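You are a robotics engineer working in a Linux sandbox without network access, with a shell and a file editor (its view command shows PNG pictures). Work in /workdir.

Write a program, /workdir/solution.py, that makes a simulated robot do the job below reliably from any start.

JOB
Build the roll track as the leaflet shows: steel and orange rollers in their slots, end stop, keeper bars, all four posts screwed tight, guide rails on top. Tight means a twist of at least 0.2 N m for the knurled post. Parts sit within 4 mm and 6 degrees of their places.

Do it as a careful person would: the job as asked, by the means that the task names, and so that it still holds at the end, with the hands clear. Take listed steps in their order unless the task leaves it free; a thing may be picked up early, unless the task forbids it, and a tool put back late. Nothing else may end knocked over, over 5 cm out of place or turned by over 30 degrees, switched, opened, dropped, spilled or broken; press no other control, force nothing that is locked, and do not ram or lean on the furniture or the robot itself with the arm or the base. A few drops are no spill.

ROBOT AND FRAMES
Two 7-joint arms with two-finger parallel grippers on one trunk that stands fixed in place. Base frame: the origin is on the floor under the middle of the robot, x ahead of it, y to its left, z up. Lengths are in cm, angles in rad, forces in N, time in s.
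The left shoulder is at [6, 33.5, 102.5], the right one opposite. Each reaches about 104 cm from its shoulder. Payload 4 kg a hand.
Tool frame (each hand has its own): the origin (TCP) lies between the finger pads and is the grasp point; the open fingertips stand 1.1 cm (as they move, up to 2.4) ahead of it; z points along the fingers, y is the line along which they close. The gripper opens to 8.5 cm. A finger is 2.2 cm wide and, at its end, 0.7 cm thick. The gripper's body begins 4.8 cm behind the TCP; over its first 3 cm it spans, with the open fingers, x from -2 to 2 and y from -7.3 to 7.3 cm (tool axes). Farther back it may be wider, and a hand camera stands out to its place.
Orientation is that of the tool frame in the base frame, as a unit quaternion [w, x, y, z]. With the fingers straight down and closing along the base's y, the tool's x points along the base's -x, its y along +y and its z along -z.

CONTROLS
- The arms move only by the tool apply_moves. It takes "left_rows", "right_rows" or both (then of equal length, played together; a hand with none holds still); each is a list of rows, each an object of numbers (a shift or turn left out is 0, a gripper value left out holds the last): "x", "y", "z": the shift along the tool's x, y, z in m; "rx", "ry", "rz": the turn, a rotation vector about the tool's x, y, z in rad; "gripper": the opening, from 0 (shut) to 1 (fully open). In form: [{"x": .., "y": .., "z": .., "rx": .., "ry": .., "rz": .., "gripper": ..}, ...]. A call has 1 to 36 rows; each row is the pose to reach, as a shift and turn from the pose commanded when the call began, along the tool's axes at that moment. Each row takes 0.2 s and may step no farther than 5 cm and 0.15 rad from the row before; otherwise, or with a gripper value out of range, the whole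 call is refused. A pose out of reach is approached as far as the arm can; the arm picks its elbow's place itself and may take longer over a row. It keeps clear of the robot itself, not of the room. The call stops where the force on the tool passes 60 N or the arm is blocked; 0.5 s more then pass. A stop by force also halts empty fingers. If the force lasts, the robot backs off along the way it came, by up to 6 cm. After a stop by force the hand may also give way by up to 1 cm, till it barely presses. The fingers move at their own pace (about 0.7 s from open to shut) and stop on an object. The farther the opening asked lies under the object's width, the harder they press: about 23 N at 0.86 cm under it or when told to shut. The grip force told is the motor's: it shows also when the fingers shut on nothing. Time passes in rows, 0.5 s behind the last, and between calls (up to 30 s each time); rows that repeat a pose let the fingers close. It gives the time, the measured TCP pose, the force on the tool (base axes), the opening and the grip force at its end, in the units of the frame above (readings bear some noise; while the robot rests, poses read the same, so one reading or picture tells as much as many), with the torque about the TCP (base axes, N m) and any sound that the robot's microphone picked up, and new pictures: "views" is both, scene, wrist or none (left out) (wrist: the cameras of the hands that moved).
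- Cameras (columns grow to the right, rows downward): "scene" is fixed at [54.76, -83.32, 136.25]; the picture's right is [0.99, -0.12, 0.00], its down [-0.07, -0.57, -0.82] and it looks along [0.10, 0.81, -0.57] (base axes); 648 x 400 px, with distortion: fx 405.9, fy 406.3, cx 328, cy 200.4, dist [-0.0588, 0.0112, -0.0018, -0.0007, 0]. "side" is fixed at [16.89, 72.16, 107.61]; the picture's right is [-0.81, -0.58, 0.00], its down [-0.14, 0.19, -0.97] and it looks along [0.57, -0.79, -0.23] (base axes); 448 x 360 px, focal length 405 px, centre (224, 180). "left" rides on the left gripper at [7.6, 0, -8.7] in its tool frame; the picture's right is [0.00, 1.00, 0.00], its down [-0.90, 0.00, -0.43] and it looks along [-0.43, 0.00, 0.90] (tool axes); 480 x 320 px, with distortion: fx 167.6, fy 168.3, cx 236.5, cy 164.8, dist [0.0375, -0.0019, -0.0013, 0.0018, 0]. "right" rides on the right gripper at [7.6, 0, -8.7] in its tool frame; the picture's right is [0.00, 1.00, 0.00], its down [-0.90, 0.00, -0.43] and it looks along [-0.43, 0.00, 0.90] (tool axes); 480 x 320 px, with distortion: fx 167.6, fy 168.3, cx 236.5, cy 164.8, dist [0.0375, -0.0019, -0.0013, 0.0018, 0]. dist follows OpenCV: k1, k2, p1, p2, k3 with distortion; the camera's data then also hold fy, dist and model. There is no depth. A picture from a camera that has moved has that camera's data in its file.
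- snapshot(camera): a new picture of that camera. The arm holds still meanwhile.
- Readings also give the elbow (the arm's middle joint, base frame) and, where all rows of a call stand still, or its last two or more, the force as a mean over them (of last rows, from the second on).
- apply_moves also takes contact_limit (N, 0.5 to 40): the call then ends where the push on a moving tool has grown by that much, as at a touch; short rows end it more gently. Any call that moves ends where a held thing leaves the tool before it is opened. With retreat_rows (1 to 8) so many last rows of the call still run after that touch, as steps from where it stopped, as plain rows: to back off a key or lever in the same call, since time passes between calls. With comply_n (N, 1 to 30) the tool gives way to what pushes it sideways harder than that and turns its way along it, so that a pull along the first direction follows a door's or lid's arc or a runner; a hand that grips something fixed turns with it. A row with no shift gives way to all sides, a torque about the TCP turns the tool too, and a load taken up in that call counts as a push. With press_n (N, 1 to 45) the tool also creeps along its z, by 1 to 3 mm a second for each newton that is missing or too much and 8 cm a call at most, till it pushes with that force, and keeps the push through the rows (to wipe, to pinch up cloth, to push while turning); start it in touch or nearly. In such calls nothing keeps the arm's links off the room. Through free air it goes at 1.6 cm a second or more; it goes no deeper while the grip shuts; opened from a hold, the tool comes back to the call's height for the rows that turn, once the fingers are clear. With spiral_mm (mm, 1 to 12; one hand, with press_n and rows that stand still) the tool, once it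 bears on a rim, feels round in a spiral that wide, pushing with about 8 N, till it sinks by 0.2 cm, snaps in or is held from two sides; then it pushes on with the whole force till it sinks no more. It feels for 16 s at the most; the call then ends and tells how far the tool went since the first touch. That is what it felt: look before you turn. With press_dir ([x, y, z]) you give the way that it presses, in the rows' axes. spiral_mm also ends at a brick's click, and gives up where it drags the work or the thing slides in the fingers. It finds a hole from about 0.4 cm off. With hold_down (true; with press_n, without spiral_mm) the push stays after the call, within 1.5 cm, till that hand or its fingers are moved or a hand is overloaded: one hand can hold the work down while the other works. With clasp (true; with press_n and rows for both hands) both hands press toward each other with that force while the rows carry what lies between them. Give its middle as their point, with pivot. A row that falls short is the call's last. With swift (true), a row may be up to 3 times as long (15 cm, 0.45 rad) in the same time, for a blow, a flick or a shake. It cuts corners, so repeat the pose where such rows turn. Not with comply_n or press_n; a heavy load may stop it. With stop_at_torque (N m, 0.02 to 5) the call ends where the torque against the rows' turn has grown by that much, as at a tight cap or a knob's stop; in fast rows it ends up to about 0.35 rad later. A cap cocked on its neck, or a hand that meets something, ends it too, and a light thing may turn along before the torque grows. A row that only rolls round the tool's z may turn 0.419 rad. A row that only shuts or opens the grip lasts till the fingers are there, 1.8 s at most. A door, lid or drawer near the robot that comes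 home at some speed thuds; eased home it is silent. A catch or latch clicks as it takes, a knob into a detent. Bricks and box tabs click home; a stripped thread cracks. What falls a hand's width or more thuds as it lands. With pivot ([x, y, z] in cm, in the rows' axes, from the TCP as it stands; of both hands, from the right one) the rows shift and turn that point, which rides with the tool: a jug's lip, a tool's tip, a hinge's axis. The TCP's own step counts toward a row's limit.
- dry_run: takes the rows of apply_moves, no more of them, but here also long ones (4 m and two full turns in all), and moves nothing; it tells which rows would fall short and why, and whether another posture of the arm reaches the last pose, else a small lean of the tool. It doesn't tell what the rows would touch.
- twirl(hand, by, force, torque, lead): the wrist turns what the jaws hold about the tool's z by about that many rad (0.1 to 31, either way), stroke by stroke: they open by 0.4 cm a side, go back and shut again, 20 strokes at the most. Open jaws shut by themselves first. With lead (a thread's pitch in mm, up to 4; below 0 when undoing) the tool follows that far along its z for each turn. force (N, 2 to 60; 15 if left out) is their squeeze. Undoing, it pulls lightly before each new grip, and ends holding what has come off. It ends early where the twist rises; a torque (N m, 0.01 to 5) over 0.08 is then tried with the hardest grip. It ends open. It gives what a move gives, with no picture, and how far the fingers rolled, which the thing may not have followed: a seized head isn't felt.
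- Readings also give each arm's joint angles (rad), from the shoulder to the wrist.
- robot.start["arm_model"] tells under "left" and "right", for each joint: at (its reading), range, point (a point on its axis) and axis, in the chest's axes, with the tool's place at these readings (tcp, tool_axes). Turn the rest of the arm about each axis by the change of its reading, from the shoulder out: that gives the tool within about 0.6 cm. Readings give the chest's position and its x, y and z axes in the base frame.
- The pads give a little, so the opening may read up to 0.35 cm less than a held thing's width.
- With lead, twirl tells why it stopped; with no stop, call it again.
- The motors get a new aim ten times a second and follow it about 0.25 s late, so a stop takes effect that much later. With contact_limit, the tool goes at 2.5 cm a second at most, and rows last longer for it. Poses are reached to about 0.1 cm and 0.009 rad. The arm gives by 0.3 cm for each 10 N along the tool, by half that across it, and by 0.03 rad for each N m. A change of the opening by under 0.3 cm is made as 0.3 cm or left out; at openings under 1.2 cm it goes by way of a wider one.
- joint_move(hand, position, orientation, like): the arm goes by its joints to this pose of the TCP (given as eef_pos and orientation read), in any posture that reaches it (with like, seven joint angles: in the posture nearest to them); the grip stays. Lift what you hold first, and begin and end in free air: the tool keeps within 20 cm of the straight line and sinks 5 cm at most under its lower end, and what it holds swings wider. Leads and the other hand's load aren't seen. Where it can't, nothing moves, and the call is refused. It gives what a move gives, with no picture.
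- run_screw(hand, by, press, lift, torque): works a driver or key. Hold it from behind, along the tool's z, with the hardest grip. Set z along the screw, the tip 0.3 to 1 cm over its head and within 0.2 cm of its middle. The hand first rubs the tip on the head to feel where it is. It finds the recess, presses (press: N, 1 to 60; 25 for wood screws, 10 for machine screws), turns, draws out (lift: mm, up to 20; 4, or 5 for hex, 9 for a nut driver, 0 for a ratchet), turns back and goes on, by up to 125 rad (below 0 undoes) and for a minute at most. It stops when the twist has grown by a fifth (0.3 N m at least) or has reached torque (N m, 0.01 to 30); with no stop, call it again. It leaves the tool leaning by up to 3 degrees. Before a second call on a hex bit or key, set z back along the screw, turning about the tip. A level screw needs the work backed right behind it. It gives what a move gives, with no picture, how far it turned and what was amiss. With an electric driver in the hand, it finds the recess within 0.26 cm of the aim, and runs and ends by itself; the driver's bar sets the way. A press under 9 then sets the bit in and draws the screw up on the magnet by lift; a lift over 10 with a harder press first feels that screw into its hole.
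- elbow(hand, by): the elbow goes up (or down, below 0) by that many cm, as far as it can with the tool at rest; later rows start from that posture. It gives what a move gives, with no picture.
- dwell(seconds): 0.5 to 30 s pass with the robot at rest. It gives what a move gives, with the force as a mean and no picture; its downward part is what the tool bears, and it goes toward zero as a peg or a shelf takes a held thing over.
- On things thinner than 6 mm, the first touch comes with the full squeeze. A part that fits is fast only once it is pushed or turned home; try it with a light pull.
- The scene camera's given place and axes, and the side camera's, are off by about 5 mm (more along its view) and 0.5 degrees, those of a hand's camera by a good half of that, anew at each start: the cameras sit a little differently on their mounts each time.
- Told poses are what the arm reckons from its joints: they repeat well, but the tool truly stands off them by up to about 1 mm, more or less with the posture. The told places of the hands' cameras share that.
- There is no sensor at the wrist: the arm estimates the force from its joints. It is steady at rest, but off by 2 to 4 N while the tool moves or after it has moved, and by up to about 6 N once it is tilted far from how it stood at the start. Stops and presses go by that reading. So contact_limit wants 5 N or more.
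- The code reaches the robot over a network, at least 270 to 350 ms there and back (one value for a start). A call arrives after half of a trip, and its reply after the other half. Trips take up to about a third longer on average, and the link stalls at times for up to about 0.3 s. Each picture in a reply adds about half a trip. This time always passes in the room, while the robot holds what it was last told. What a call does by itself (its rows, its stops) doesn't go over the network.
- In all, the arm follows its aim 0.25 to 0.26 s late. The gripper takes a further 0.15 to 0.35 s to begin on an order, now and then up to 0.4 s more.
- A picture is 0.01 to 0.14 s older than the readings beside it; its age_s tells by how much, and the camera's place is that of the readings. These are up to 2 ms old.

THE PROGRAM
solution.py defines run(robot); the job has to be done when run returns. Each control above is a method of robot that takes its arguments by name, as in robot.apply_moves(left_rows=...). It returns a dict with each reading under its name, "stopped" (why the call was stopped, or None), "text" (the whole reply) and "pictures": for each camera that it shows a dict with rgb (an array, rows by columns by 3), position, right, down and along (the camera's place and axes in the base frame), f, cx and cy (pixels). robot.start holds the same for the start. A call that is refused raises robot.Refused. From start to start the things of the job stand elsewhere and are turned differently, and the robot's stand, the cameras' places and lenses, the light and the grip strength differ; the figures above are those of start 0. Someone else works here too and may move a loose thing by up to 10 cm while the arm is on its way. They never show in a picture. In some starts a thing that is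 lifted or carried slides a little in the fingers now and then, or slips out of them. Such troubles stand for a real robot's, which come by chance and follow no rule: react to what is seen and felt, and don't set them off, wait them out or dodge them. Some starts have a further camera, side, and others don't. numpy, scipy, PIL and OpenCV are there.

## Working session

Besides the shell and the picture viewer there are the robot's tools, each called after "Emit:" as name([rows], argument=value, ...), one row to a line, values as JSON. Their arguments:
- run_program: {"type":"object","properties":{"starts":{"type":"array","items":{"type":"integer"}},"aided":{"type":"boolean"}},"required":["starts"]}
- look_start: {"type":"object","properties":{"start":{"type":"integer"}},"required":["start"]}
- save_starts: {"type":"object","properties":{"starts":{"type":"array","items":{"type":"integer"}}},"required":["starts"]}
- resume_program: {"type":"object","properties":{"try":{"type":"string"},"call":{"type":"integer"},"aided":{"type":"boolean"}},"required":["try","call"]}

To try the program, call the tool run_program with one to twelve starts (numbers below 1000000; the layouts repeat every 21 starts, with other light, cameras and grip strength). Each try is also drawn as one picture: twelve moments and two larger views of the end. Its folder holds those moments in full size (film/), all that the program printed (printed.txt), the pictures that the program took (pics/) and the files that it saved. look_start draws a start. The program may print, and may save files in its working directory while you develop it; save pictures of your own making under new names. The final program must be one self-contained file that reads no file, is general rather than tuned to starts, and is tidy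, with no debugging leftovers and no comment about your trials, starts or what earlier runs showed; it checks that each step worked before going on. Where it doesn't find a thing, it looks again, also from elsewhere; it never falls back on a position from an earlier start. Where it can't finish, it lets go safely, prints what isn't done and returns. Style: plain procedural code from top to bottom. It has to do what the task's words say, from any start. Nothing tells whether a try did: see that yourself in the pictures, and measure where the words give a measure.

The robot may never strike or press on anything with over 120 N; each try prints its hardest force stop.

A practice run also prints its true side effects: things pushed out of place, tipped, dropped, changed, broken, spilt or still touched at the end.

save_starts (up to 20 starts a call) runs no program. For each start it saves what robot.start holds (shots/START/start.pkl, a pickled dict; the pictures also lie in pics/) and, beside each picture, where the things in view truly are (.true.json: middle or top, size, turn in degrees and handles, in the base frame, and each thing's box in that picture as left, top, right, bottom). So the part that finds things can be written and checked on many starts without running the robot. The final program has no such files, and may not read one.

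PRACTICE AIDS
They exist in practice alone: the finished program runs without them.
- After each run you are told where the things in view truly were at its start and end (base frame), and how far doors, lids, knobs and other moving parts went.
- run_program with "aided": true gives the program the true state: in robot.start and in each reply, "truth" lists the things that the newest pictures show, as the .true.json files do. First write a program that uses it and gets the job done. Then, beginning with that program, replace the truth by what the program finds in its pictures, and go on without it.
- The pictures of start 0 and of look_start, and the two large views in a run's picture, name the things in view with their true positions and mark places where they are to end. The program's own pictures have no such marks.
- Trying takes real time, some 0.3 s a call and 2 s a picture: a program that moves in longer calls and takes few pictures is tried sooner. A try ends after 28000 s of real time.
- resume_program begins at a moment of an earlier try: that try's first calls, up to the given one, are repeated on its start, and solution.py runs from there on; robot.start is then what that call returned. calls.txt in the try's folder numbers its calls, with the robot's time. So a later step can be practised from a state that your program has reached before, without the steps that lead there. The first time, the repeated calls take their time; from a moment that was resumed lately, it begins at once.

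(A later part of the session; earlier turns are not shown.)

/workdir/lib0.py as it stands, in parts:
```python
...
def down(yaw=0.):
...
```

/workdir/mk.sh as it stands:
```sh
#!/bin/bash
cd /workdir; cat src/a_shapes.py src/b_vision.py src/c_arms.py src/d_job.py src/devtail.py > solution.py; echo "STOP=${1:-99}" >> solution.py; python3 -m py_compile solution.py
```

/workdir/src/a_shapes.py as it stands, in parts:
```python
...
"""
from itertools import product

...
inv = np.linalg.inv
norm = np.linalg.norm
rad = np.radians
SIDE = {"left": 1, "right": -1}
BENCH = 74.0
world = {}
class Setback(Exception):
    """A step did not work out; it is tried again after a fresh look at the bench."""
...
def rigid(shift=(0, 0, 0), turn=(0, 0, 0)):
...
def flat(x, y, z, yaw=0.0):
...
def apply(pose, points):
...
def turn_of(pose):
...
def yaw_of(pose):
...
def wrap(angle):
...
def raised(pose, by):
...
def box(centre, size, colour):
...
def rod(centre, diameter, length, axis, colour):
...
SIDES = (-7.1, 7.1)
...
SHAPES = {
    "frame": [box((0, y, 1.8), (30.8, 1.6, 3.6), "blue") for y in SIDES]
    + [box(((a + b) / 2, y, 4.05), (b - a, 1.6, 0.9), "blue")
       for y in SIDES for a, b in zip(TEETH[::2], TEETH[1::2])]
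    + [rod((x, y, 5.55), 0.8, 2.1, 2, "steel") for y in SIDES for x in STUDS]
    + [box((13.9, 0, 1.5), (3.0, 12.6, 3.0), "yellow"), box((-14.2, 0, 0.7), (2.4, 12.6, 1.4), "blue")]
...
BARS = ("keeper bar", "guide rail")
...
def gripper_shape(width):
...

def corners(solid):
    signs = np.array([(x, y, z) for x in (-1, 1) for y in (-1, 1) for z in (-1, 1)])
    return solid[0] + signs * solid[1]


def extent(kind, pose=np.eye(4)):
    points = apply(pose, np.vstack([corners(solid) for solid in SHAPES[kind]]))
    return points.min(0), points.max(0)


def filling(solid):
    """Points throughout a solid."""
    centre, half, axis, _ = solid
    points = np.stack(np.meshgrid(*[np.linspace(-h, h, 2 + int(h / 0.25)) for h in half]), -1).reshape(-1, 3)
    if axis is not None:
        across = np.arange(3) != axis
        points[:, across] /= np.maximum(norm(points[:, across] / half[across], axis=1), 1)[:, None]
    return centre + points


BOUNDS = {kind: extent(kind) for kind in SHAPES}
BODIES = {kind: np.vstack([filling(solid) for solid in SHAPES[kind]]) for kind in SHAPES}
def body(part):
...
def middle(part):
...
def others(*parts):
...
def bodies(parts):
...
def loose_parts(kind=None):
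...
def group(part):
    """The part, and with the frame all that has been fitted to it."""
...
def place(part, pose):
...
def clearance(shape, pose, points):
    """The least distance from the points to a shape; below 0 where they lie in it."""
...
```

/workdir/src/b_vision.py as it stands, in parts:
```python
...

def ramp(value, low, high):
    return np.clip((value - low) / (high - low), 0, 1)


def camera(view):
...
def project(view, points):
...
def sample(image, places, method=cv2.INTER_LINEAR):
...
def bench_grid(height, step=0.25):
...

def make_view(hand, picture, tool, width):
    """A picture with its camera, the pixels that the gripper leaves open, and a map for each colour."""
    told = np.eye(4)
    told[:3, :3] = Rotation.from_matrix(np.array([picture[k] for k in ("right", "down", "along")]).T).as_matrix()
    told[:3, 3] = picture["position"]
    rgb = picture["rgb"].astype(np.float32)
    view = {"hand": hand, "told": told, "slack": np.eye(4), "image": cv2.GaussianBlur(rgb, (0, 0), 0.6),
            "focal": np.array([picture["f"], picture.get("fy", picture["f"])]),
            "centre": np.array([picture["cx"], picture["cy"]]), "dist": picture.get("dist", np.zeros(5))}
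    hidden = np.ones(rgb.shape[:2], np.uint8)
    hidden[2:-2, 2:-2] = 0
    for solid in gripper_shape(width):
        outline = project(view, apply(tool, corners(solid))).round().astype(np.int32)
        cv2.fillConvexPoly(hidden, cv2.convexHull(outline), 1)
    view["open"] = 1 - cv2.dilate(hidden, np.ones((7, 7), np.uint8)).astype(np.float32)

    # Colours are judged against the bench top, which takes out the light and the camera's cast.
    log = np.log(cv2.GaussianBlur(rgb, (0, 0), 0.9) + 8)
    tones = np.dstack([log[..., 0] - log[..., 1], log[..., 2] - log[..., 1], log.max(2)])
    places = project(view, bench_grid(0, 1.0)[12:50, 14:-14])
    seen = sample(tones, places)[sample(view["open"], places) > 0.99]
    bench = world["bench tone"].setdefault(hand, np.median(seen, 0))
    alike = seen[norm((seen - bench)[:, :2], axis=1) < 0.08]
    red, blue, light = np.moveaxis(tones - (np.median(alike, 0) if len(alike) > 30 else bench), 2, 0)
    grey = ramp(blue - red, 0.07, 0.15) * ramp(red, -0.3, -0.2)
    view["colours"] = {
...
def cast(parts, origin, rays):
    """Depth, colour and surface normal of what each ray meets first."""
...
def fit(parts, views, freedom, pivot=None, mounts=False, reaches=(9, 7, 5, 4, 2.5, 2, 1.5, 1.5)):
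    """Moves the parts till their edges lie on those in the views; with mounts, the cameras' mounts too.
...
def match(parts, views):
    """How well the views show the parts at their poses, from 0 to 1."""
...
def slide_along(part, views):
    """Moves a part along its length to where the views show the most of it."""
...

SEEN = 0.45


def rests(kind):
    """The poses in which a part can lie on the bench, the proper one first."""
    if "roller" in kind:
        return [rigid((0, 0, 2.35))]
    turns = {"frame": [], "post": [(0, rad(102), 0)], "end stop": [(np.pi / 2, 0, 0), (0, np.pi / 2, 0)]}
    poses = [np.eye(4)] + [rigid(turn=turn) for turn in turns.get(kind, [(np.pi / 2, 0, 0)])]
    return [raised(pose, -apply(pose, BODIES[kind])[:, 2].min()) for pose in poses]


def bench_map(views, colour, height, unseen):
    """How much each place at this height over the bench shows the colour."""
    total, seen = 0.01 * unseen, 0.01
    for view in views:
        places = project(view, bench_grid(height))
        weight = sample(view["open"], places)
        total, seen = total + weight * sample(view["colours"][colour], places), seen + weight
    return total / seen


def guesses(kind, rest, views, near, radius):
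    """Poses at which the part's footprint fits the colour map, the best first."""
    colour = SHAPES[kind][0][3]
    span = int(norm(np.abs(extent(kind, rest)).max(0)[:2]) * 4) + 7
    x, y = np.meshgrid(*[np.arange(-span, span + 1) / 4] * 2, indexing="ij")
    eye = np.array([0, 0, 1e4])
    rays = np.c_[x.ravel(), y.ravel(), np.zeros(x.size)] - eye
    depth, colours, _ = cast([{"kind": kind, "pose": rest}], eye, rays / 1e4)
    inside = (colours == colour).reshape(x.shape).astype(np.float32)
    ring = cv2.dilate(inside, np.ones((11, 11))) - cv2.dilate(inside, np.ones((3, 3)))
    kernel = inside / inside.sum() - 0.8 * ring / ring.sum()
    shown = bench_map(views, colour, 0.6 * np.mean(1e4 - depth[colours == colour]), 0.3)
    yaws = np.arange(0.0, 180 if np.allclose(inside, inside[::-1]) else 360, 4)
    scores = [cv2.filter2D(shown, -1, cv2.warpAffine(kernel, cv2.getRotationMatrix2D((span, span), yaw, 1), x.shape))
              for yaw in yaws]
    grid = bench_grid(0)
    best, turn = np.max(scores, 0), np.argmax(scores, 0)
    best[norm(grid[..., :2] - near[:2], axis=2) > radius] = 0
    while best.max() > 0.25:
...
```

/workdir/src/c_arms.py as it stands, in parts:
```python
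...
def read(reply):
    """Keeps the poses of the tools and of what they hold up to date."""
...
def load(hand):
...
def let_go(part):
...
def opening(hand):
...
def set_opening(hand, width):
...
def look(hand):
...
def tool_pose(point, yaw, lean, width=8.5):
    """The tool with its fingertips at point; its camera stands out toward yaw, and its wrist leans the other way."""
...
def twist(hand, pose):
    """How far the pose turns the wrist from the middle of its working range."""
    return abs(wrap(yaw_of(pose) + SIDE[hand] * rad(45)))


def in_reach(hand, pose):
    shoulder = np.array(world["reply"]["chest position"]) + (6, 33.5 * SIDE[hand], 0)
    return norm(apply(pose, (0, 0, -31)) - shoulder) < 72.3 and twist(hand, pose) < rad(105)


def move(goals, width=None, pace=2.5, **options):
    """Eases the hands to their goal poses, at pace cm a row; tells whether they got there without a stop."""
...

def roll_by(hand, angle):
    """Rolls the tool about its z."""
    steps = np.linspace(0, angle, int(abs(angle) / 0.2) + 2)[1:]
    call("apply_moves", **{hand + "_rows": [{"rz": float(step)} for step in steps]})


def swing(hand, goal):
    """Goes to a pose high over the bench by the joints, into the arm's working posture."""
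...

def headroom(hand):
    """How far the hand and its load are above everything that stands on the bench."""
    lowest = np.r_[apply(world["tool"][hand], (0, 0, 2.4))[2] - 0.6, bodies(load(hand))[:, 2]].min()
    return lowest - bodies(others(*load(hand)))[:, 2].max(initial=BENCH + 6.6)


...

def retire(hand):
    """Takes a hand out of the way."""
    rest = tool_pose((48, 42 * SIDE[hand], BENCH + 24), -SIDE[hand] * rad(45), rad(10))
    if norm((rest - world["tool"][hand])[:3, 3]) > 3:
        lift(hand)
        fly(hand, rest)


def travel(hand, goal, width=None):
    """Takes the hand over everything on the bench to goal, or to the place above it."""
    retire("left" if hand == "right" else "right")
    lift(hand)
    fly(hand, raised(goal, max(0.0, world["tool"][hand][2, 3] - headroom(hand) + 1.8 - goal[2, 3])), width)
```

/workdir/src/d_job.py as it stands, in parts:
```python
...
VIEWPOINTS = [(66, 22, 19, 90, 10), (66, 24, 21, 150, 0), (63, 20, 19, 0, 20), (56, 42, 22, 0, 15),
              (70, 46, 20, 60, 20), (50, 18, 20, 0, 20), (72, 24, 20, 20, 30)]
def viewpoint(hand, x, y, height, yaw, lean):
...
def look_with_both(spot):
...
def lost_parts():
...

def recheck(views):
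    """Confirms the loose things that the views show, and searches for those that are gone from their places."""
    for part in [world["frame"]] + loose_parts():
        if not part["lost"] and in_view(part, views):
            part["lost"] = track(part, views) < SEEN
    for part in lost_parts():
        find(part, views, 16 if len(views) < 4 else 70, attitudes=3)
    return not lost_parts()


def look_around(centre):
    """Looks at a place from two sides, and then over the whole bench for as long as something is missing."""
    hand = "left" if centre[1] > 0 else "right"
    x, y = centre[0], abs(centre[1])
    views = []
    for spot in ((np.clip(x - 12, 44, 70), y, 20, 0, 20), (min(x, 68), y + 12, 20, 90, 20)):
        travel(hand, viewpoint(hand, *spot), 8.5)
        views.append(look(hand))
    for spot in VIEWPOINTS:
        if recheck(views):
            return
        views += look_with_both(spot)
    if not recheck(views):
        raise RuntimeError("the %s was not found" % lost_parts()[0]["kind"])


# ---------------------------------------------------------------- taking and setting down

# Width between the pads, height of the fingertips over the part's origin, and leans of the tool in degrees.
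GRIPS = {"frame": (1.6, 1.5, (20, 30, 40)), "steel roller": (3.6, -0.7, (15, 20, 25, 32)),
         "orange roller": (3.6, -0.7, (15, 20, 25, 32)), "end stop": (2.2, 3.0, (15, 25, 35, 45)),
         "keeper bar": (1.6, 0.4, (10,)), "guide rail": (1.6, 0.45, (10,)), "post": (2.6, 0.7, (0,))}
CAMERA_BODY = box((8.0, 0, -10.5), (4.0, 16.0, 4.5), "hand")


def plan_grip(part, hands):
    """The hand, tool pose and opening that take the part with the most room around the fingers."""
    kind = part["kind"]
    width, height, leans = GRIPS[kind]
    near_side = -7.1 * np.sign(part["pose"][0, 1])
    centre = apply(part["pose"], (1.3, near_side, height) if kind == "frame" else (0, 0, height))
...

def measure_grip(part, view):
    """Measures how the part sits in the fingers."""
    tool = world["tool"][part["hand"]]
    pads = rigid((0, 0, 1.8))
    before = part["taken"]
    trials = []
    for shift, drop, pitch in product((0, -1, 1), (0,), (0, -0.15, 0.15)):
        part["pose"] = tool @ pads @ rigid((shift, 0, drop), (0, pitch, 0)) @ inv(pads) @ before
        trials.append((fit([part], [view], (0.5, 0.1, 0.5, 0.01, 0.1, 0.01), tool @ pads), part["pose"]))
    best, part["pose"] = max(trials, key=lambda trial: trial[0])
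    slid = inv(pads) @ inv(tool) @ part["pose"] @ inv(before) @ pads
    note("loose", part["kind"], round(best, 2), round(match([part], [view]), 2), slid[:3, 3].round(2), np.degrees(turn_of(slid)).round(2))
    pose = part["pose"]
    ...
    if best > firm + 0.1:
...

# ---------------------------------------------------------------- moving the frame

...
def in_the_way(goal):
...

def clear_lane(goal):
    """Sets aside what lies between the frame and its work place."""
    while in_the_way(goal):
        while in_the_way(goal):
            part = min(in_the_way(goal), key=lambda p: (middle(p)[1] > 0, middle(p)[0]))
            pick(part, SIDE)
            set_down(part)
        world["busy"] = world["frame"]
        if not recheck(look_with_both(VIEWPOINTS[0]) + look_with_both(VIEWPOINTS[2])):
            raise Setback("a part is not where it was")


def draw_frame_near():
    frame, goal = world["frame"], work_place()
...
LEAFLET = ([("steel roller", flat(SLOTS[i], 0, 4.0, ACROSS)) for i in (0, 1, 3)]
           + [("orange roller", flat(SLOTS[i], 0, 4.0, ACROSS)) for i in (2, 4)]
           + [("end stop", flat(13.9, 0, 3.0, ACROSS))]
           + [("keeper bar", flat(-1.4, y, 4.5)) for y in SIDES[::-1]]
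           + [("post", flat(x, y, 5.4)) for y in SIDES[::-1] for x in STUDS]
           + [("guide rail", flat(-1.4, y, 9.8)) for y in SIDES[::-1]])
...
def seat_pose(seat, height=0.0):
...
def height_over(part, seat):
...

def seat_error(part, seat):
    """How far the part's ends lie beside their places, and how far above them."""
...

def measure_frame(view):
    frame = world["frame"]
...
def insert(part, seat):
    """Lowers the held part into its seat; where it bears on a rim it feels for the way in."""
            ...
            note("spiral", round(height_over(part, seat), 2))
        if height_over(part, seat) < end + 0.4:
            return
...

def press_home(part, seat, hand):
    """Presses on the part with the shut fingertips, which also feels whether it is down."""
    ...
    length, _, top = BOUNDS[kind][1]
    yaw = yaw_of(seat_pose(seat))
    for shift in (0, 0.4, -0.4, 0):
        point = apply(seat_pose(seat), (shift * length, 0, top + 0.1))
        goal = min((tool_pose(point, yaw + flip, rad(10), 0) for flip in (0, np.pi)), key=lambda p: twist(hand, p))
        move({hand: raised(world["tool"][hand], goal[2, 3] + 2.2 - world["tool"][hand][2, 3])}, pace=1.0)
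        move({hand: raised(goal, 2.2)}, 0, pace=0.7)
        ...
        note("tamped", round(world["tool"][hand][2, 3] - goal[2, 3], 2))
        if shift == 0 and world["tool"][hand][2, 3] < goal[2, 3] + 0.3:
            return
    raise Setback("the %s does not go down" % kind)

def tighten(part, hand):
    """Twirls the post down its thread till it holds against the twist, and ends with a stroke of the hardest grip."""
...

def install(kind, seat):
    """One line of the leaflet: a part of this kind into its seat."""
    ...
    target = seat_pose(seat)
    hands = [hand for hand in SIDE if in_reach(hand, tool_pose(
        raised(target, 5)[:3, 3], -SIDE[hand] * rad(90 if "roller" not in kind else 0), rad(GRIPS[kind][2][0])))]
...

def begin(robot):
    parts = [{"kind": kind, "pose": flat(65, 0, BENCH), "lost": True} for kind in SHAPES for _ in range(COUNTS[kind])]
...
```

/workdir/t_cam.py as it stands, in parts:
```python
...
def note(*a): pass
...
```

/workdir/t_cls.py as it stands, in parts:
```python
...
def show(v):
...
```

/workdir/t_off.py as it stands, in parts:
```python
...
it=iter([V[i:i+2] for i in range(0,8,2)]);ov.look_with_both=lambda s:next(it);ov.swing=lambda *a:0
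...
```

```bash
cd /workdir && cp -r src src_v1 && python3 - <<'EOF'
def sub(s,a,b,new):
    i=s.index(a); j=s.index(b,i) if b else len(s)
    return s[:i]+new+s[j:]
# ---------------- shapes
p='src/a_shapes.py'; s=open(p).read()
s=s.replace('from itertools import product','from itertools import islice, product')
s=s.replace('''def corners(solid):''','''def hand_shape(width):
    """The gripper with its camera and the wrist."""
    return gripper_shape(width) + [box((8.0, 0, -10.5), (4.0, 16.0, 4.5), "hand"), rod((0, 0, -22), 9.5, 20, 2, "hand")]


def corners(solid):''')
s=sub(s,'def extent(kind','def filling','''def extent(shape, pose=np.eye(4)):
    points = apply(pose, np.vstack([corners(solid) for solid in shape]))
    return points.min(0), points.max(0)


''')
s=s.replace('BOUNDS = {kind: extent(kind) for kind in SHAPES}','BOUNDS = {kind: extent(SHAPES[kind]) for kind in SHAPES}')
open(p,'w').write(s)

# ---------------- vision
p='src/b_vision.py'; s=open(p).read()
s=s.replace('''def ramp(value''','''CAMERA_MOUNT = (7.6, 0, -8.7)


def ramp(value''',1)
s=s.replace('told[:3, 3] = picture["position"]','told[:3, 3] = apply(tool, CAMERA_MOUNT)')
s=sub(s,'    hidden = np.ones(rgb','\n    # Colours are','''    view["open"] = np.pad(uncovered(view, [apply(tool, corners(s)) for s in gripper_shape(width)])[5:-5, 5:-5], 5)
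''')
s=s.replace('''def make_view(''','''def uncovered(view, hulls):
    """1 at the pixels that lie clear of these convex bodies, else 0."""
    covered = np.zeros(view["image"].shape[:2], np.uint8)
    for points in hulls:
        cv2.fillConvexPoly(covered, cv2.convexHull(project(view, points).round().astype(np.int32)), 1)
    return 1 - cv2.dilate(covered, np.ones((7, 7), np.uint8)).astype(np.float32)


def make_view(''')
s=sub(s,'SEEN = 0.45',None,'''SEEN = 0.45
# Doubt in shift and turn: of a part that lies level, and of one that has fallen.
LEVEL = (2.0, 2.0, 0.01, 1e-4, 1e-4, 0.2)
FALLEN = (2.0, 2.0, 2.0, 0.2, 0.2, 0.2)


def rests(kind):
    """The poses in which a part can lie on the bench, the proper one first."""
    if "roller" in kind:
        return [rigid((0, 0, 2.35))]
    turns = {"frame": [], "post": [(0, rad(100), 0)], "end stop": [(np.pi / 2, 0, 0), (0, np.pi / 2, 0)]}
    poses = [np.eye(4)] + [rigid(turn=turn) for turn in turns.get(kind, [(np.pi / 2, 0, 0)])]
    return [raised(pose, -apply(pose, BODIES[kind])[:, 2].min()) for pose in poses]


def bench_map(views, colour, height, unseen, known=()):
    """How much each place at this height over the bench shows the colour, apart from the known parts."""
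    hulls = [apply(p["pose"], corners(solid)) for p in known for solid in SHAPES[p["kind"]] if solid[3] == colour]
    total, seen = 0.01 * unseen, 0.01
    for view in views:
        places = project(view, bench_grid(height))
        weight = sample(view["open"] * uncovered(view, hulls), places)
        total, seen = total + weight * sample(view["colours"][colour], places), seen + weight
    return total / seen


def guesses(part, rest, views, near, radius):
    """Free poses at which the part's footprint fits the colour map, the best first."""
    kind = part["kind"]
    colour = SHAPES[kind][0][3]
    span = int(norm(np.abs(extent(SHAPES[kind], rest)).max(0)[:2]) * 4) + 7
    x, y = np.meshgrid(*[np.arange(-span, span + 1) / 4] * 2, indexing="ij")
    eye = np.array([0, 0, 1e4])
    rays = np.c_[x.ravel(), y.ravel(), np.zeros(x.size)] - eye
    depth, colours, _ = cast([{"kind": kind, "pose": rest}], eye, rays / 1e4)
    inside = (colours == colour).reshape(x.shape).astype(np.float32)
    ring = cv2.dilate(inside, np.ones((11, 11))) - cv2.dilate(inside, np.ones((3, 3)))
    kernel = inside / inside.sum() - 0.8 * ring / ring.sum()
    height = np.mean(1e4 - depth[colours == colour])
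    shown = bench_map(views, colour, 0.6 * height + 0.4 * extent(SHAPES[kind], rest)[0][2], 0.2, others(*group(part)))
    yaws = np.arange(0.0, 180 if np.allclose(inside, inside[::-1]) else 360, 4)
    scores = [cv2.filter2D(shown, -1, cv2.warpAffine(kernel, cv2.getRotationMatrix2D((span, span), yaw, 1), x.shape))
              for yaw in yaws]
    grid = bench_grid(0)
    best, turn = np.max(scores, 0), np.argmax(scores, 0)
    best[norm(grid[..., :2] - near[:2], axis=2) > radius] = 0
    while best.max() > 0.2:
        cell = np.unravel_index(best.argmax(), best.shape)
        best[norm(grid - grid[cell], axis=2) < 2.5] = 0
        for flip in (0, np.pi) if kind == "frame" else (0,):
            yield flat(*grid[cell], rad(yaws[turn[cell]]) + flip) @ rest


def settle(part, views, freedom=LEVEL):
    """Fits a part to the views; gives how well they then show it."""
    fit(group(part), views, freedom, rigid(middle(part)))
    return match(group(part), views)


def track(part, views):
    """Measures a part anew about where it is thought to be; gives how well the views show it."""
    before = part["pose"]
    score, pose = settle(part, views), part["pose"]
    if score < 0.85 and part["kind"] != "post":
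        slide_along(part, views)
        other = settle(part, views)
        if other > score + 0.08:
            note("along", round(score, 2), round(other, 2), (part["pose"] - pose)[:3, 3].round(2))
            score, pose = other, part["pose"]
    note("track", part["kind"], round(score, 2), (pose - before)[:3, 3].round(2), round(np.degrees(wrap(yaw_of(pose) - yaw_of(before))), 2))
    place(part, before if score < SEEN else pose)
    return score


def fallen_starts(part, views, radius):
    """Poses from which to fit a part that may lie any way up, and on top of other things."""
    near, top = middle(part), bodies(others(part))[:, 2].max() - BENCH
    starts = [part["pose"]]
    for rest, height in product(rests(part["kind"]), np.arange(0, top + 0.5, 1.5)):
        for guess in islice(guesses(part, raised(rest, height), views, near, radius), 2):
            centre = rigid(middle({**part, "pose": guess})) @ guess @ inv(rest) @ rigid(-(guess @ inv(rest))[:3, 3] * 0)
            centre[:3, 3] = middle({**part, "pose": guess})
            starts += [centre @ rigid(turn=(0, pitch, 0)) @ inv(centre) @ guess
                       for pitch in ((0, -0.2, 0.2) if height else (0,))]
    return starts


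def find(part, views, radius, anyhow=False):
    """Searches the views for a part: on the bench the right way up, or else anyhow."""
    kind, before = part["kind"], part["pose"]
    taken = bodies(others(*group(part)))
    level = LEVEL[:2] + (0.3 if "roller" in kind else 0.01,) + LEVEL[3:]
    trials = [(guess, level, 0.0) for guess in islice(guesses(part, rests(kind)[0], views, middle(part), radius), 4)]
    if anyhow:
        trials.append((before, LEVEL, 0.03))
    if anyhow and kind != "frame":
        trials += [(start, FALLEN, -0.04) for start in fallen_starts(part, views, radius)]
    best, pose = 0.0, before
    for start, freedom, bonus in trials:
        place(part, start)
        score = settle(part, views, freedom) + bonus
        room = min(clearance(SHAPES[kind], part["pose"], taken) if "seat" not in part else 0, body(part)[:, 2].min() - BENCH)
        if score > best and room > -0.45:
            best, pose = score, part["pose"]
        if best > 0.9:
            break
    note("find", kind, len(trials), round(best, 2), middle({**part, "pose": pose}).round(2), pose[2, :3].round(2), round(np.degrees(yaw_of(pose))))
    part["lost"] = best < SEEN
    place(part, before if part["lost"] else pose)


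def in_view(part, views):
    """Whether some view has a good share of the part in the open."""
    points = body(part)[::20]
    return any(sample(view["open"], project(view, points)[None]).mean() > 0.5
               and norm(camera(view)[:3, 3] - middle(part)) < 42 for view in views)


''')
s=s.replace('''            centre = rigid(middle({**part, "pose": guess})) @ guess @ inv(rest) @ rigid(-(guess @ inv(rest))[:3, 3] * 0)
            centre[:3, 3] = middle({**part, "pose": guess})
''','''            centre = flat(*middle({**part, "pose": guess}), yaw_of(guess @ inv(rest)))
''')
open(p,'w').write(s)

# ---------------- arms
p='src/c_arms.py'; s=open(p).read()
s=s.replace('''    """How far the pose turns the wrist from the middle of its working range."""
    return abs(wrap(yaw_of(pose) + SIDE[hand] * rad(45)))''','''    """How far the pose turns the wrist from the middle of its working range."""
    return wrap(yaw_of(pose) + SIDE[hand] * rad(45))''')
s=s.replace('< 72.3 and twist(hand, pose) < rad(105)','< 72.3 and abs(twist(hand, pose)) < rad(105)')
s=s.replace('''def roll_by(''','''def lower(hand, goal, limit=8):
    """Goes down gently; tells whether the hand got there. A touch counts when it is felt twice at one height."""
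    height = np.inf
    while not move({hand: goal}, pace=0.5, contact_limit=limit):
        height, last = world["tool"][hand][2, 3], height
        if height > last - 0.3:
            return False
    return True


def roll_by(''')
s=sub(s,'def headroom(hand)','def retire(','''def underside(hand, pose, width=0.0):
    """Height of the lowest point of the hand and its load at this pose."""
    return min([extent(hand_shape(width), pose)[0][2]]
               + [apply(pose @ part["grip"], BODIES[part["kind"]])[:, 2].min() for part in load(hand)])


def above_all(hand, pose, room=2.2):
    """The pose, raised as far as is needed for the hand and its load to pass over everything on the bench."""
    top = bodies(others(*load(hand)))[:, 2].max(initial=BENCH + 6.6)
    return raised(pose, max(0.0, top + room - underside(hand, pose)))


def lift(hand, room=2.2):
    goal = above_all(hand, world["tool"][hand], room)
    if goal[2, 3] > world["tool"][hand][2, 3] + 0.6:
        move({hand: goal}, pace=1.5)


def fly(hand, goal, width=None):
    """Goes to a pose above everything on the bench; by the joints where the straight way fails."""
    tool = world["tool"][hand]
    turn = twist(hand, goal) - twist(hand, tool)
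    if abs(turn) > 2.4:
        move({hand: flat(*tool[:3, 3], turn / 2) @ rigid(-tool[:3, 3]) @ tool})
    if not move({hand: goal}, width):
        lift(hand, 10)
        swing(hand, raised(goal, 8))
        if not move({hand: goal}, width):
            raise Setback("the %s hand did not get to its place" % hand)


''')
s=sub(s,'    fly(hand, raised(goal, max',None,'''    fly(hand, above_all(hand, goal), width)


''')
open(p,'w').write(s)

# ---------------- job
p='src/d_job.py'; s=open(p).read()
s=sub(s,'def recheck(views)','# ---------------------------------------------------------------- moving the frame','''def recheck(views):
    """Searches for what is lost, and confirms everything else that the views show. Tells whether all is found."""
    radius = 20 if len(views) < 4 else 70
    for part in lost_parts():
        find(part, views, radius, anyhow=True)
    if world["frame"]["lost"]:
        return False
    for part in others():
        if not in_view(part, views):
            continue
        if "seat" not in part:
            if track(part, views) < 0.6:
                find(part, views, radius, anyhow=True)
        elif match([part], views) < 0.55:
            find(part, views, radius, anyhow=True)
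            part["lost"] = False
            if sits(part, part["seat"]):
                part["pose"] = seat_pose(part["seat"])
            else:
                del part["seat"]
    return not lost_parts()


def look_around(centre):
    """Looks at a place from three sides, and then over the whole bench for as long as something is missing."""
    hand = "left" if centre[1] > 0 else "right"
    x, y = np.clip(centre[0], 58, 74), min(abs(centre[1]), 44)
    views = []
    for spot in ((x - 8, y - 12, 20, 0, 20), (x - 16, y + 6, 20, 0, 20), (min(x - 2, 62), y + 14, 20, 90, 15)):
        travel(hand, viewpoint(hand, *spot), 8.5)
        views.append(look(hand))
    for spots in (VIEWPOINTS[:3], VIEWPOINTS[3:], ()):
        if recheck(views):
            return
        views += [view for spot in spots for view in look_with_both(spot)]
    raise RuntimeError("the %s was not found" % lost_parts()[0]["kind"])


# ---------------------------------------------------------------- taking and setting down

def holds(point, width, leans, up=(0, 0, 0), yaws=(0, 180), shifts=(0,), turn_over=None):
    """Ways to hold a part: fingertips at point, the wrist toward the z of the turn up, the pads width apart.

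    turn_over is the yaw, lean and roll of the tool at which a part that lay wrongly is let go. Angles in degrees.
    """
    return [{"tool": rigid(point, rad(up)) @ tool_pose((shift, 0, 0), rad(yaw), rad(lean), width), "width": width,
             "up": rigid(turn=rad(up))[:3, 2], "cost": 0.03 * abs(shift) + 0.002 * lean, "turn over": turn_over}
            for yaw, lean, shift in product(yaws, leans, shifts)]


def bar_holds(height, tips):
    shifts = (0, 2, -2, 4, -4, 6, -6)
    return holds((0, 0, tips), 1.6, (10,), shifts=shifts) + [
        hold for side in (1, -1)
        for hold in holds((0, 0.15 * side, height / 2), height, (5,), (-90 * side, 0, 0), shifts=shifts, turn_over=(0, 5, 50))]


HOLDS = {
    "frame": [hold for y in SIDES for hold in holds((1.3, y, 1.5), 1.6, (20, 30, 40))],
    "steel roller": holds((0, 0, -0.7), 3.6, (15, 20, 25, 32), shifts=(0, 1.5, -1.5)),
    "orange roller": holds((0, 0, -0.7), 3.6, (15, 20, 25, 32), shifts=(0, 1.5, -1.5)),
    "end stop": holds((0, 0, 3.0), 2.2, (15, 25, 35, 45)) + [
        hold for side in (1, -1)
        for hold in holds((0, -0.2 * side, 2.5), 5.0, (-20,), (-90 * side, 0, 0), turn_over=(90, 70, 0))
        + holds((side, 0, 2.5), 2.2, (-20,), (0, 90 * side, 0), turn_over=(90, 70, 0))],
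    "keeper bar": bar_holds(0.9, 0.4),
    "guide rail": bar_holds(1.2, 0.45),
    "post": holds((0, 0, 0.7), 2.6, (0,), yaws=range(0, 360, 15))
    + holds((0.6, 0, 1.3), 2.6, (-15, -5, 5), (0, -90, 0), yaws=(0,), turn_over=(90, 72, 0))
    + holds((0.6, 0, 1.0), 2.6, (20,), (0, -90, 0), yaws=(180,), turn_over=(140, 10, 0))
    + holds((0.4, 0, 3.0), 6.0, (0,), (0, -90, 0), yaws=(90, 270), turn_over=(45, 0, 0)),
}


def grips(part, hands):
    """The ways to take the part as it lies, each with its cost, hand, tool pose, opening and hold."""
    around = bodies(others(part))
    around = around[norm(around - middle(part), axis=1) < 28]
    plans = []
    for hand, hold, gap in product(hands, HOLDS[part["kind"]], (1.6, 1.0)):
        pose, shape = part["pose"] @ hold["tool"], hand_shape(hold["width"] + gap)
        upward = part["pose"][2, :3] @ hold["up"]
        if upward > 0.68 and in_reach(hand, raised(pose, 11)) and extent(shape, pose)[0][2] > BENCH + 0.05:
            room = min(clearance(shape, raised(pose, up), around) for up in (0, 2, 4))
            cost = (hold["cost"] + 0.02 * abs(twist(hand, pose)) - 0.2 * gap - min(room, 0.5) - 2 * min(room, 0) - upward
                    + 0.01 * (pose[0, 3] - SIDE[hand] * pose[1, 3]))
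            plans.append((cost, hand, pose, hold["width"] + gap, hold))
    return sorted(plans, key=lambda plan: plan[0])


def plan_grip(part, hands):
    plans = grips(part, hands)
    if not plans:
        raise RuntimeError("the %s is out of reach" % part["kind"])
    note("plan", part["kind"], plans[0][1], round(plans[0][0], 2), plans[0][3], plans[0][2][:3, 3].round(2), round(np.degrees(yaw_of(plans[0][2]))), plans[0][4]["turn over"])
    return plans[0][1:]


def grasp(part, hands):
    """Looks at the part from just above, comes down on it and shuts the fingers. Gives the hand and the hold."""
    kind = part["kind"]
    world["busy"] = part
    hand, pose, wide, hold = plan_grip(part, hands)
    travel(hand, pose, wide)
    if track(part, [look(hand)]) < 0.35:
        raise Setback("the %s is not where it was" % kind)
    hand, pose, wide, hold = plan_grip(part, hands)
    travel(hand, pose, wide)
    if not lower(hand, pose):
        raise Setback("the fingers met something on the way to the %s" % kind)
    aimed = part["pose"]
    gripped = -0.45 < set_opening(hand, 0) - hold["width"] < 0.25
    if gripped and kind != "post":
        track(part, [look(hand)])
    if not gripped or norm((part["pose"] - aimed)[:3, 3]) > 1.0:
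        set_opening(hand, max(wide, opening(hand) + 0.6))
        raise Setback("the fingers missed the %s" % kind)
    return hand, hold


def pick(part, hands):
    hand, hold = grasp(part, hands)
    grip = inv(world["tool"][hand]) @ part["pose"]
    part.update(hand=hand, hold=hold, grip=grip, taken=grip, width=opening(hand))
    return hand


def measure_grip(part, view):
    """Measures how the part sits in the fingers, where it may have slid or tipped; gives how well it is seen."""
    tool = world["tool"][part["hand"]]
    pads, taken = tool @ rigid((0, 0, 1.8)), tool @ part["taken"]
    trials = []
    for shift, pitch in product((0, -1, 1), (0, -0.15, 0.15, -0.35, 0.35)):
        part["pose"] = pads @ rigid((shift, 0, 0), (0, pitch, 0)) @ inv(pads) @ taken
        trials.append((fit([part], [view], (0.5, 0.1, 0.5, 0.01, 0.1, 0.01), pads), part["pose"]))
    loose, pose = max(trials, key=lambda trial: trial[0])
    slide = inv(pads) @ pose @ inv(taken) @ pads
    part["pose"] = taken
    firm = fit([part], [view], (0.5, 0.1, 0.03, 0.001, 0.001, 0.01), pads)
    note("grip", part["kind"], round(firm, 2), round(match([part], [view]), 2), (inv(tool) @ part["pose"] - part["taken"])[:3, 3].round(2), "loose", round(loose, 2), slide[:3, 3].round(2), np.degrees(turn_of(slide))[1].round(1))
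    if loose > firm + 0.1 and (abs(slide[0, 3]) > 0.4 or slide[2, 3] > 0.55 or abs(turn_of(slide)[1]) > rad(2.5)):
        note("SLID")
        part["pose"] = pose
    part["grip"] = inv(tool) @ part["pose"]
    return match([part], [view])


def tool_for(part, target):
    """The tool pose that puts the held part at target, whichever way round suits the wrist."""
    hand = part["hand"]
    turns = rad(np.arange(0, 360, 15 if part["kind"] == "post" else 180))
    wanted = -SIDE[hand] * rad(90 if part["kind"] == "post" else 45)
    poses = [target @ flat(0, 0, 0, turn) @ inv(part["grip"]) for turn in turns]
    return min(poses, key=lambda pose: abs(wrap(yaw_of(pose) - wanted)))


def release(part, by):
    hand = part["hand"]
    let_go(part)
    set_opening(hand, part["width"] + by)


def laying_pose(part, x, y):
    """The tool pose that lays the held part on the bench at this place, the right way up or on its way there."""
    hand = part["hand"]
    if part["hold"]["turn over"]:
        yaw, lean, roll = rad(part["hold"]["turn over"])
        tool = tool_pose((0, 0, 0), -SIDE[hand] * yaw, lean) @ rigid(turn=(-SIDE[hand] * roll, 0, 0))
    else:
        tool = tool_for(part, np.eye(4))
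    centre = middle({**part, "pose": tool @ part["grip"]})
    return rigid((x - centre[0], y - centre[1], BENCH - underside(hand, tool, part["width"] + 1.0))) @ tool


def parking_place(part):
    """A free stretch of bench toward the holding hand's end, with room for the part and the hand."""
    hand, kind = part["hand"], part["kind"]
    around = bodies(others(part))[::3]
    room = cv2.distanceTransform(world["free"].astype(np.uint8), cv2.DIST_L2, 5) / 4
    origin = laying_pose(part, 0, 0)
    places = []
    for x, y in product(np.arange(56, 72, 2.0), SIDE[hand] * np.arange(20, 62, 1.0)):
        tool = rigid((x, y, 0)) @ origin
        cells = np.round((apply(tool @ part["grip"], BODIES[kind])[:, :2] - bench_grid(0)[0, 0, :2]) * 4).astype(int)
        free = room[tuple(np.clip(cells, 0, np.array(room.shape) - 1).T)].min()
        if free > 0.5 and in_reach(hand, raised(tool, 11)):
            gap = min(clearance(SHAPES[kind], tool @ part["grip"], around),
                      3 * clearance(hand_shape(part["width"] + 1.0), tool, around))
            places.append((min(gap, 3.5) + min(free, 2.0 if kind in BARS else 5.0) + 0.02 * abs(y) - 0.01 * x, x, y))
    if not places:
        raise RuntimeError("there is no room to set down the %s" % kind)
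    return max(places)[1:]


def set_down(part):
    hand = part["hand"]
    x, y = parking_place(part)
    travel(hand, laying_pose(part, x, y))
    measure_grip(part, look(hand))
    goal = laying_pose(part, x, y)
    lower(hand, goal, 6)
    laid = world["tool"][hand][2, 3] < goal[2, 3] + 0.8 and not part["hold"]["turn over"]
    release(part, 1.0)
    move({hand: world["tool"][hand] @ rigid((0, 0, -3))}, pace=0.7)
    lift(hand)
    if not laid:
        raise Setback("the %s does not yet lie as it should" % part["kind"])
    part["pose"] = flat(*part["pose"][:2, 3], BENCH - BOUNDS[part["kind"]][0][2], yaw_of(part["pose"]))


def tidy(*spared):
    """Lays every loose part that has toppled or come to lie on something back on the bench, from the top down."""
    for part in sorted(loose_parts(), key=lambda p: -middle(p)[2]):
        astray = part["pose"][2, 2] < 0.99 or body(part)[:, 2].min() > BENCH + 1.0
        if astray and not any(part is p for p in spared):
            pick(part, SIDE)
            set_down(part)


def recover():
    """After a setback: empties the hands and finds out how things stand."""
    for hand in SIDE:
        for part in load(hand):
            set_down(part)
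    if "seat" not in world["busy"]:
        world["busy"]["lost"] = True
    look_around(middle(world["busy"]))


def persist(step, *arguments):
    for attempt in range(10):
        try:
            if attempt:
                recover()
            return step(*arguments)
        except Setback as setback:
            note("SETBACK", setback)
            reason = str(setback)
    raise RuntimeError(reason)


''')
s=s.replace('''    clear_lane(goal)
    hand = grasp(frame, SIDE)''','''    tidy()
    clear_lane(goal)
    hand, _ = grasp(frame, SIDE)''')
s=sub(s,'def seat_error(','def measure_frame(','''def sits(part, seat):
    """Whether both ends of the part are at their places, or just above them."""
    ends = np.array([(x, 0, 0) for x in ((0, 0) if part["kind"] == "post" else (-5, 5))])
    local = apply(inv(seat_pose(seat)) @ part["pose"], ends)
    error = local[np.argsort(local[:, 0])] - ends
    note("sits", part["kind"], norm(error[:, :2], axis=1).max().round(2), error[:, 2].round(2))
    upright = "roller" in part["kind"] or part["pose"][2, 2] > 0.98
    return upright and norm(error[:, :2], axis=1).max() < 0.45 and np.abs(error[:, 2]).max() < 0.7


''')
s=s.replace('''        measure_grip(part, view)
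        measure_frame(view)
        goal''','''        if measure_grip(part, view) < 0.35:
            raise Setback("the %s sits askew in the fingers" % part["kind"])
        measure_frame(view)
        goal''')
s=s.replace('if height_over(part, seat) < end + 0.4:','if height_over(part, seat) < end + 0.55:')
s=s.replace('key=lambda p: twist(hand, p))','key=lambda p: abs(twist(hand, p)))')
s=sub(s,'def install(kind','def begin(','''def open_seats():
    """The lines of the leaflet that are still to be done."""
    filled = [part["seat"][:3, 3] for part in group(world["frame"])[1:]]
    return [(kind, seat) for kind, seat in LEAFLET if all(norm(seat[:3, 3] - spot) > 1.5 for spot in filled)]


def install_next():
    """Does the next line of the leaflet. A part that is found in the seat is only pressed home or tightened."""
    if len(open_seats()) == len(LEAFLET):
        draw_frame_near()
    kind, seat = open_seats()[0]
    there = [part for part in loose_parts(kind) if norm(middle(part) - seat_pose(seat)[:3, 3]) < 5 and sits(part, seat)]
    tidy(*there)
    yaw = yaw_of(seat_pose(seat))
    hands = [hand for hand in SIDE if any(in_reach(hand, seat_pose(seat, 5) @ hold["tool"])
                                          for hold in HOLDS[kind] if hold["cost"] <= HOLDS[kind][0]["cost"] and not hold["turn over"])]
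    choice = there or [part for part in loose_parts(kind) if grips(part, hands)]
    if not hands or not choice:
        raise RuntimeError("no hand reaches both a %s and its seat" % kind)
    part = min(choice, key=lambda p: abs(middle(p)[1] - 25 * SIDE[hands[0]]))
    if not there:
        hand = pick(part, hands)
        insert(part, seat)
    elif kind == "post":
        hand, _ = grasp(part, hands)
    else:
        world["busy"], hand = part, hands[0]
        travel(hand, tamping_pose(part, seat, hand, 0))
    if kind == "post":
        tighten(part, hand)
    else:
        if not there:
            release(part, 0.7)
        press_home(part, seat, hand)
        lift(hand)
    part["pose"] = seat_pose(seat)
    view = look(hand)
    measure_frame(view)
    if track(part, [view]) < SEEN or not sits(part, seat):
        raise Setback("the %s does not sit in its place" % kind)
    part["seat"] = inv(world["frame"]["pose"]) @ part["pose"]


def inspect():
    """Looks the track over from four sides; a part that is not in its place loses its seat."""
    world["busy"] = world["frame"]
    if not recheck(look_with_both(VIEWPOINTS[0]) + look_with_both(VIEWPOINTS[2])):
        raise Setback("the %s is not where it was" % lost_parts()[0]["kind"])


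''')
s=s.replace('''    yaw = yaw_of(seat_pose(seat))
    hands = [''','''    hands = [''')
s=sub(s,'def press_home(','        move({hand: raised(world["tool"][hand], goal[2, 3] + 2.2','''def tamping_pose(part, seat, hand, share):
    """The shut fingertips on top of the seated part, this share of the way from its middle to an end."""
    length, _, top = BOUNDS[part["kind"]][1]
    point, yaw = apply(seat_pose(seat), (share * length, 0, top + 0.1)), yaw_of(seat_pose(seat))
    return min((tool_pose(point, yaw + flip, rad(10), 0) for flip in (0, np.pi)), key=lambda p: abs(twist(hand, p)))


def press_home(part, seat, hand):
    """Presses on the part with the shut fingertips, which also feels whether it is down."""
    for share in (0, 0.4, -0.4, 0):
        goal = tamping_pose(part, seat, hand, share)
''')
s=s.replace('if shift == 0 and world','if share == 0 and world').replace('raise Setback("the %s does not go down" % kind)','raise Setback("the %s does not go down" % part["kind"])')
s=sub(s,'def clear_lane(','def draw_frame_near','''def clear_lane(goal):
    """Sets aside what lies between the frame and its work place."""
    while in_the_way(goal):
        part = min(in_the_way(goal), key=lambda p: (middle(p)[1] > 0, middle(p)[0]))
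        pick(part, SIDE)
        set_down(part)
        if not in_the_way(goal):
            inspect()
            tidy()


''')
open(p,'w').write(s)
EOF
grep -n "GRIPS\|headroom\|seat_error\|CAMERA_BODY" src/*.py; cat t_off.py
```

```text
# offline check of the survey on recorded pictures
from ov import *
import ov,time
ov.note=lambda *a:print(*a) if a[0]!='track' else None
run=glob.glob('runs/'+sys.argv[1]+'*')[0]
class R: start=pickle.load(open(run+'/r0003.pkl','rb'))
begin(R);V=[]
for f in sorted(glob.glob(run+'/r0*.pkl'))[:8]:
    r=read(pickle.load(open(f,'rb')));h=list(r['pictures'])[0];V.append(make_view(h,r['pictures'][h],world['tool'][h],opening(h)))
it=iter([V[i:i+2] for i in range(0,8,2)]);ov.look_with_both=lambda s:next(it);ov.swing=lambda *a:0
t=time.time();survey();print(time.time()-t);g=work_place();print(g[:3,3],[p['kind'] for p in in_the_way(g)])
t=time.time();print(recheck(V[2:6]),time.time()-t)
for p in world['parts']: plan_grip(p,SIDE)
print(parking_place(loose_parts('post')[0],'left')[:3,3],time.time()-t)
```

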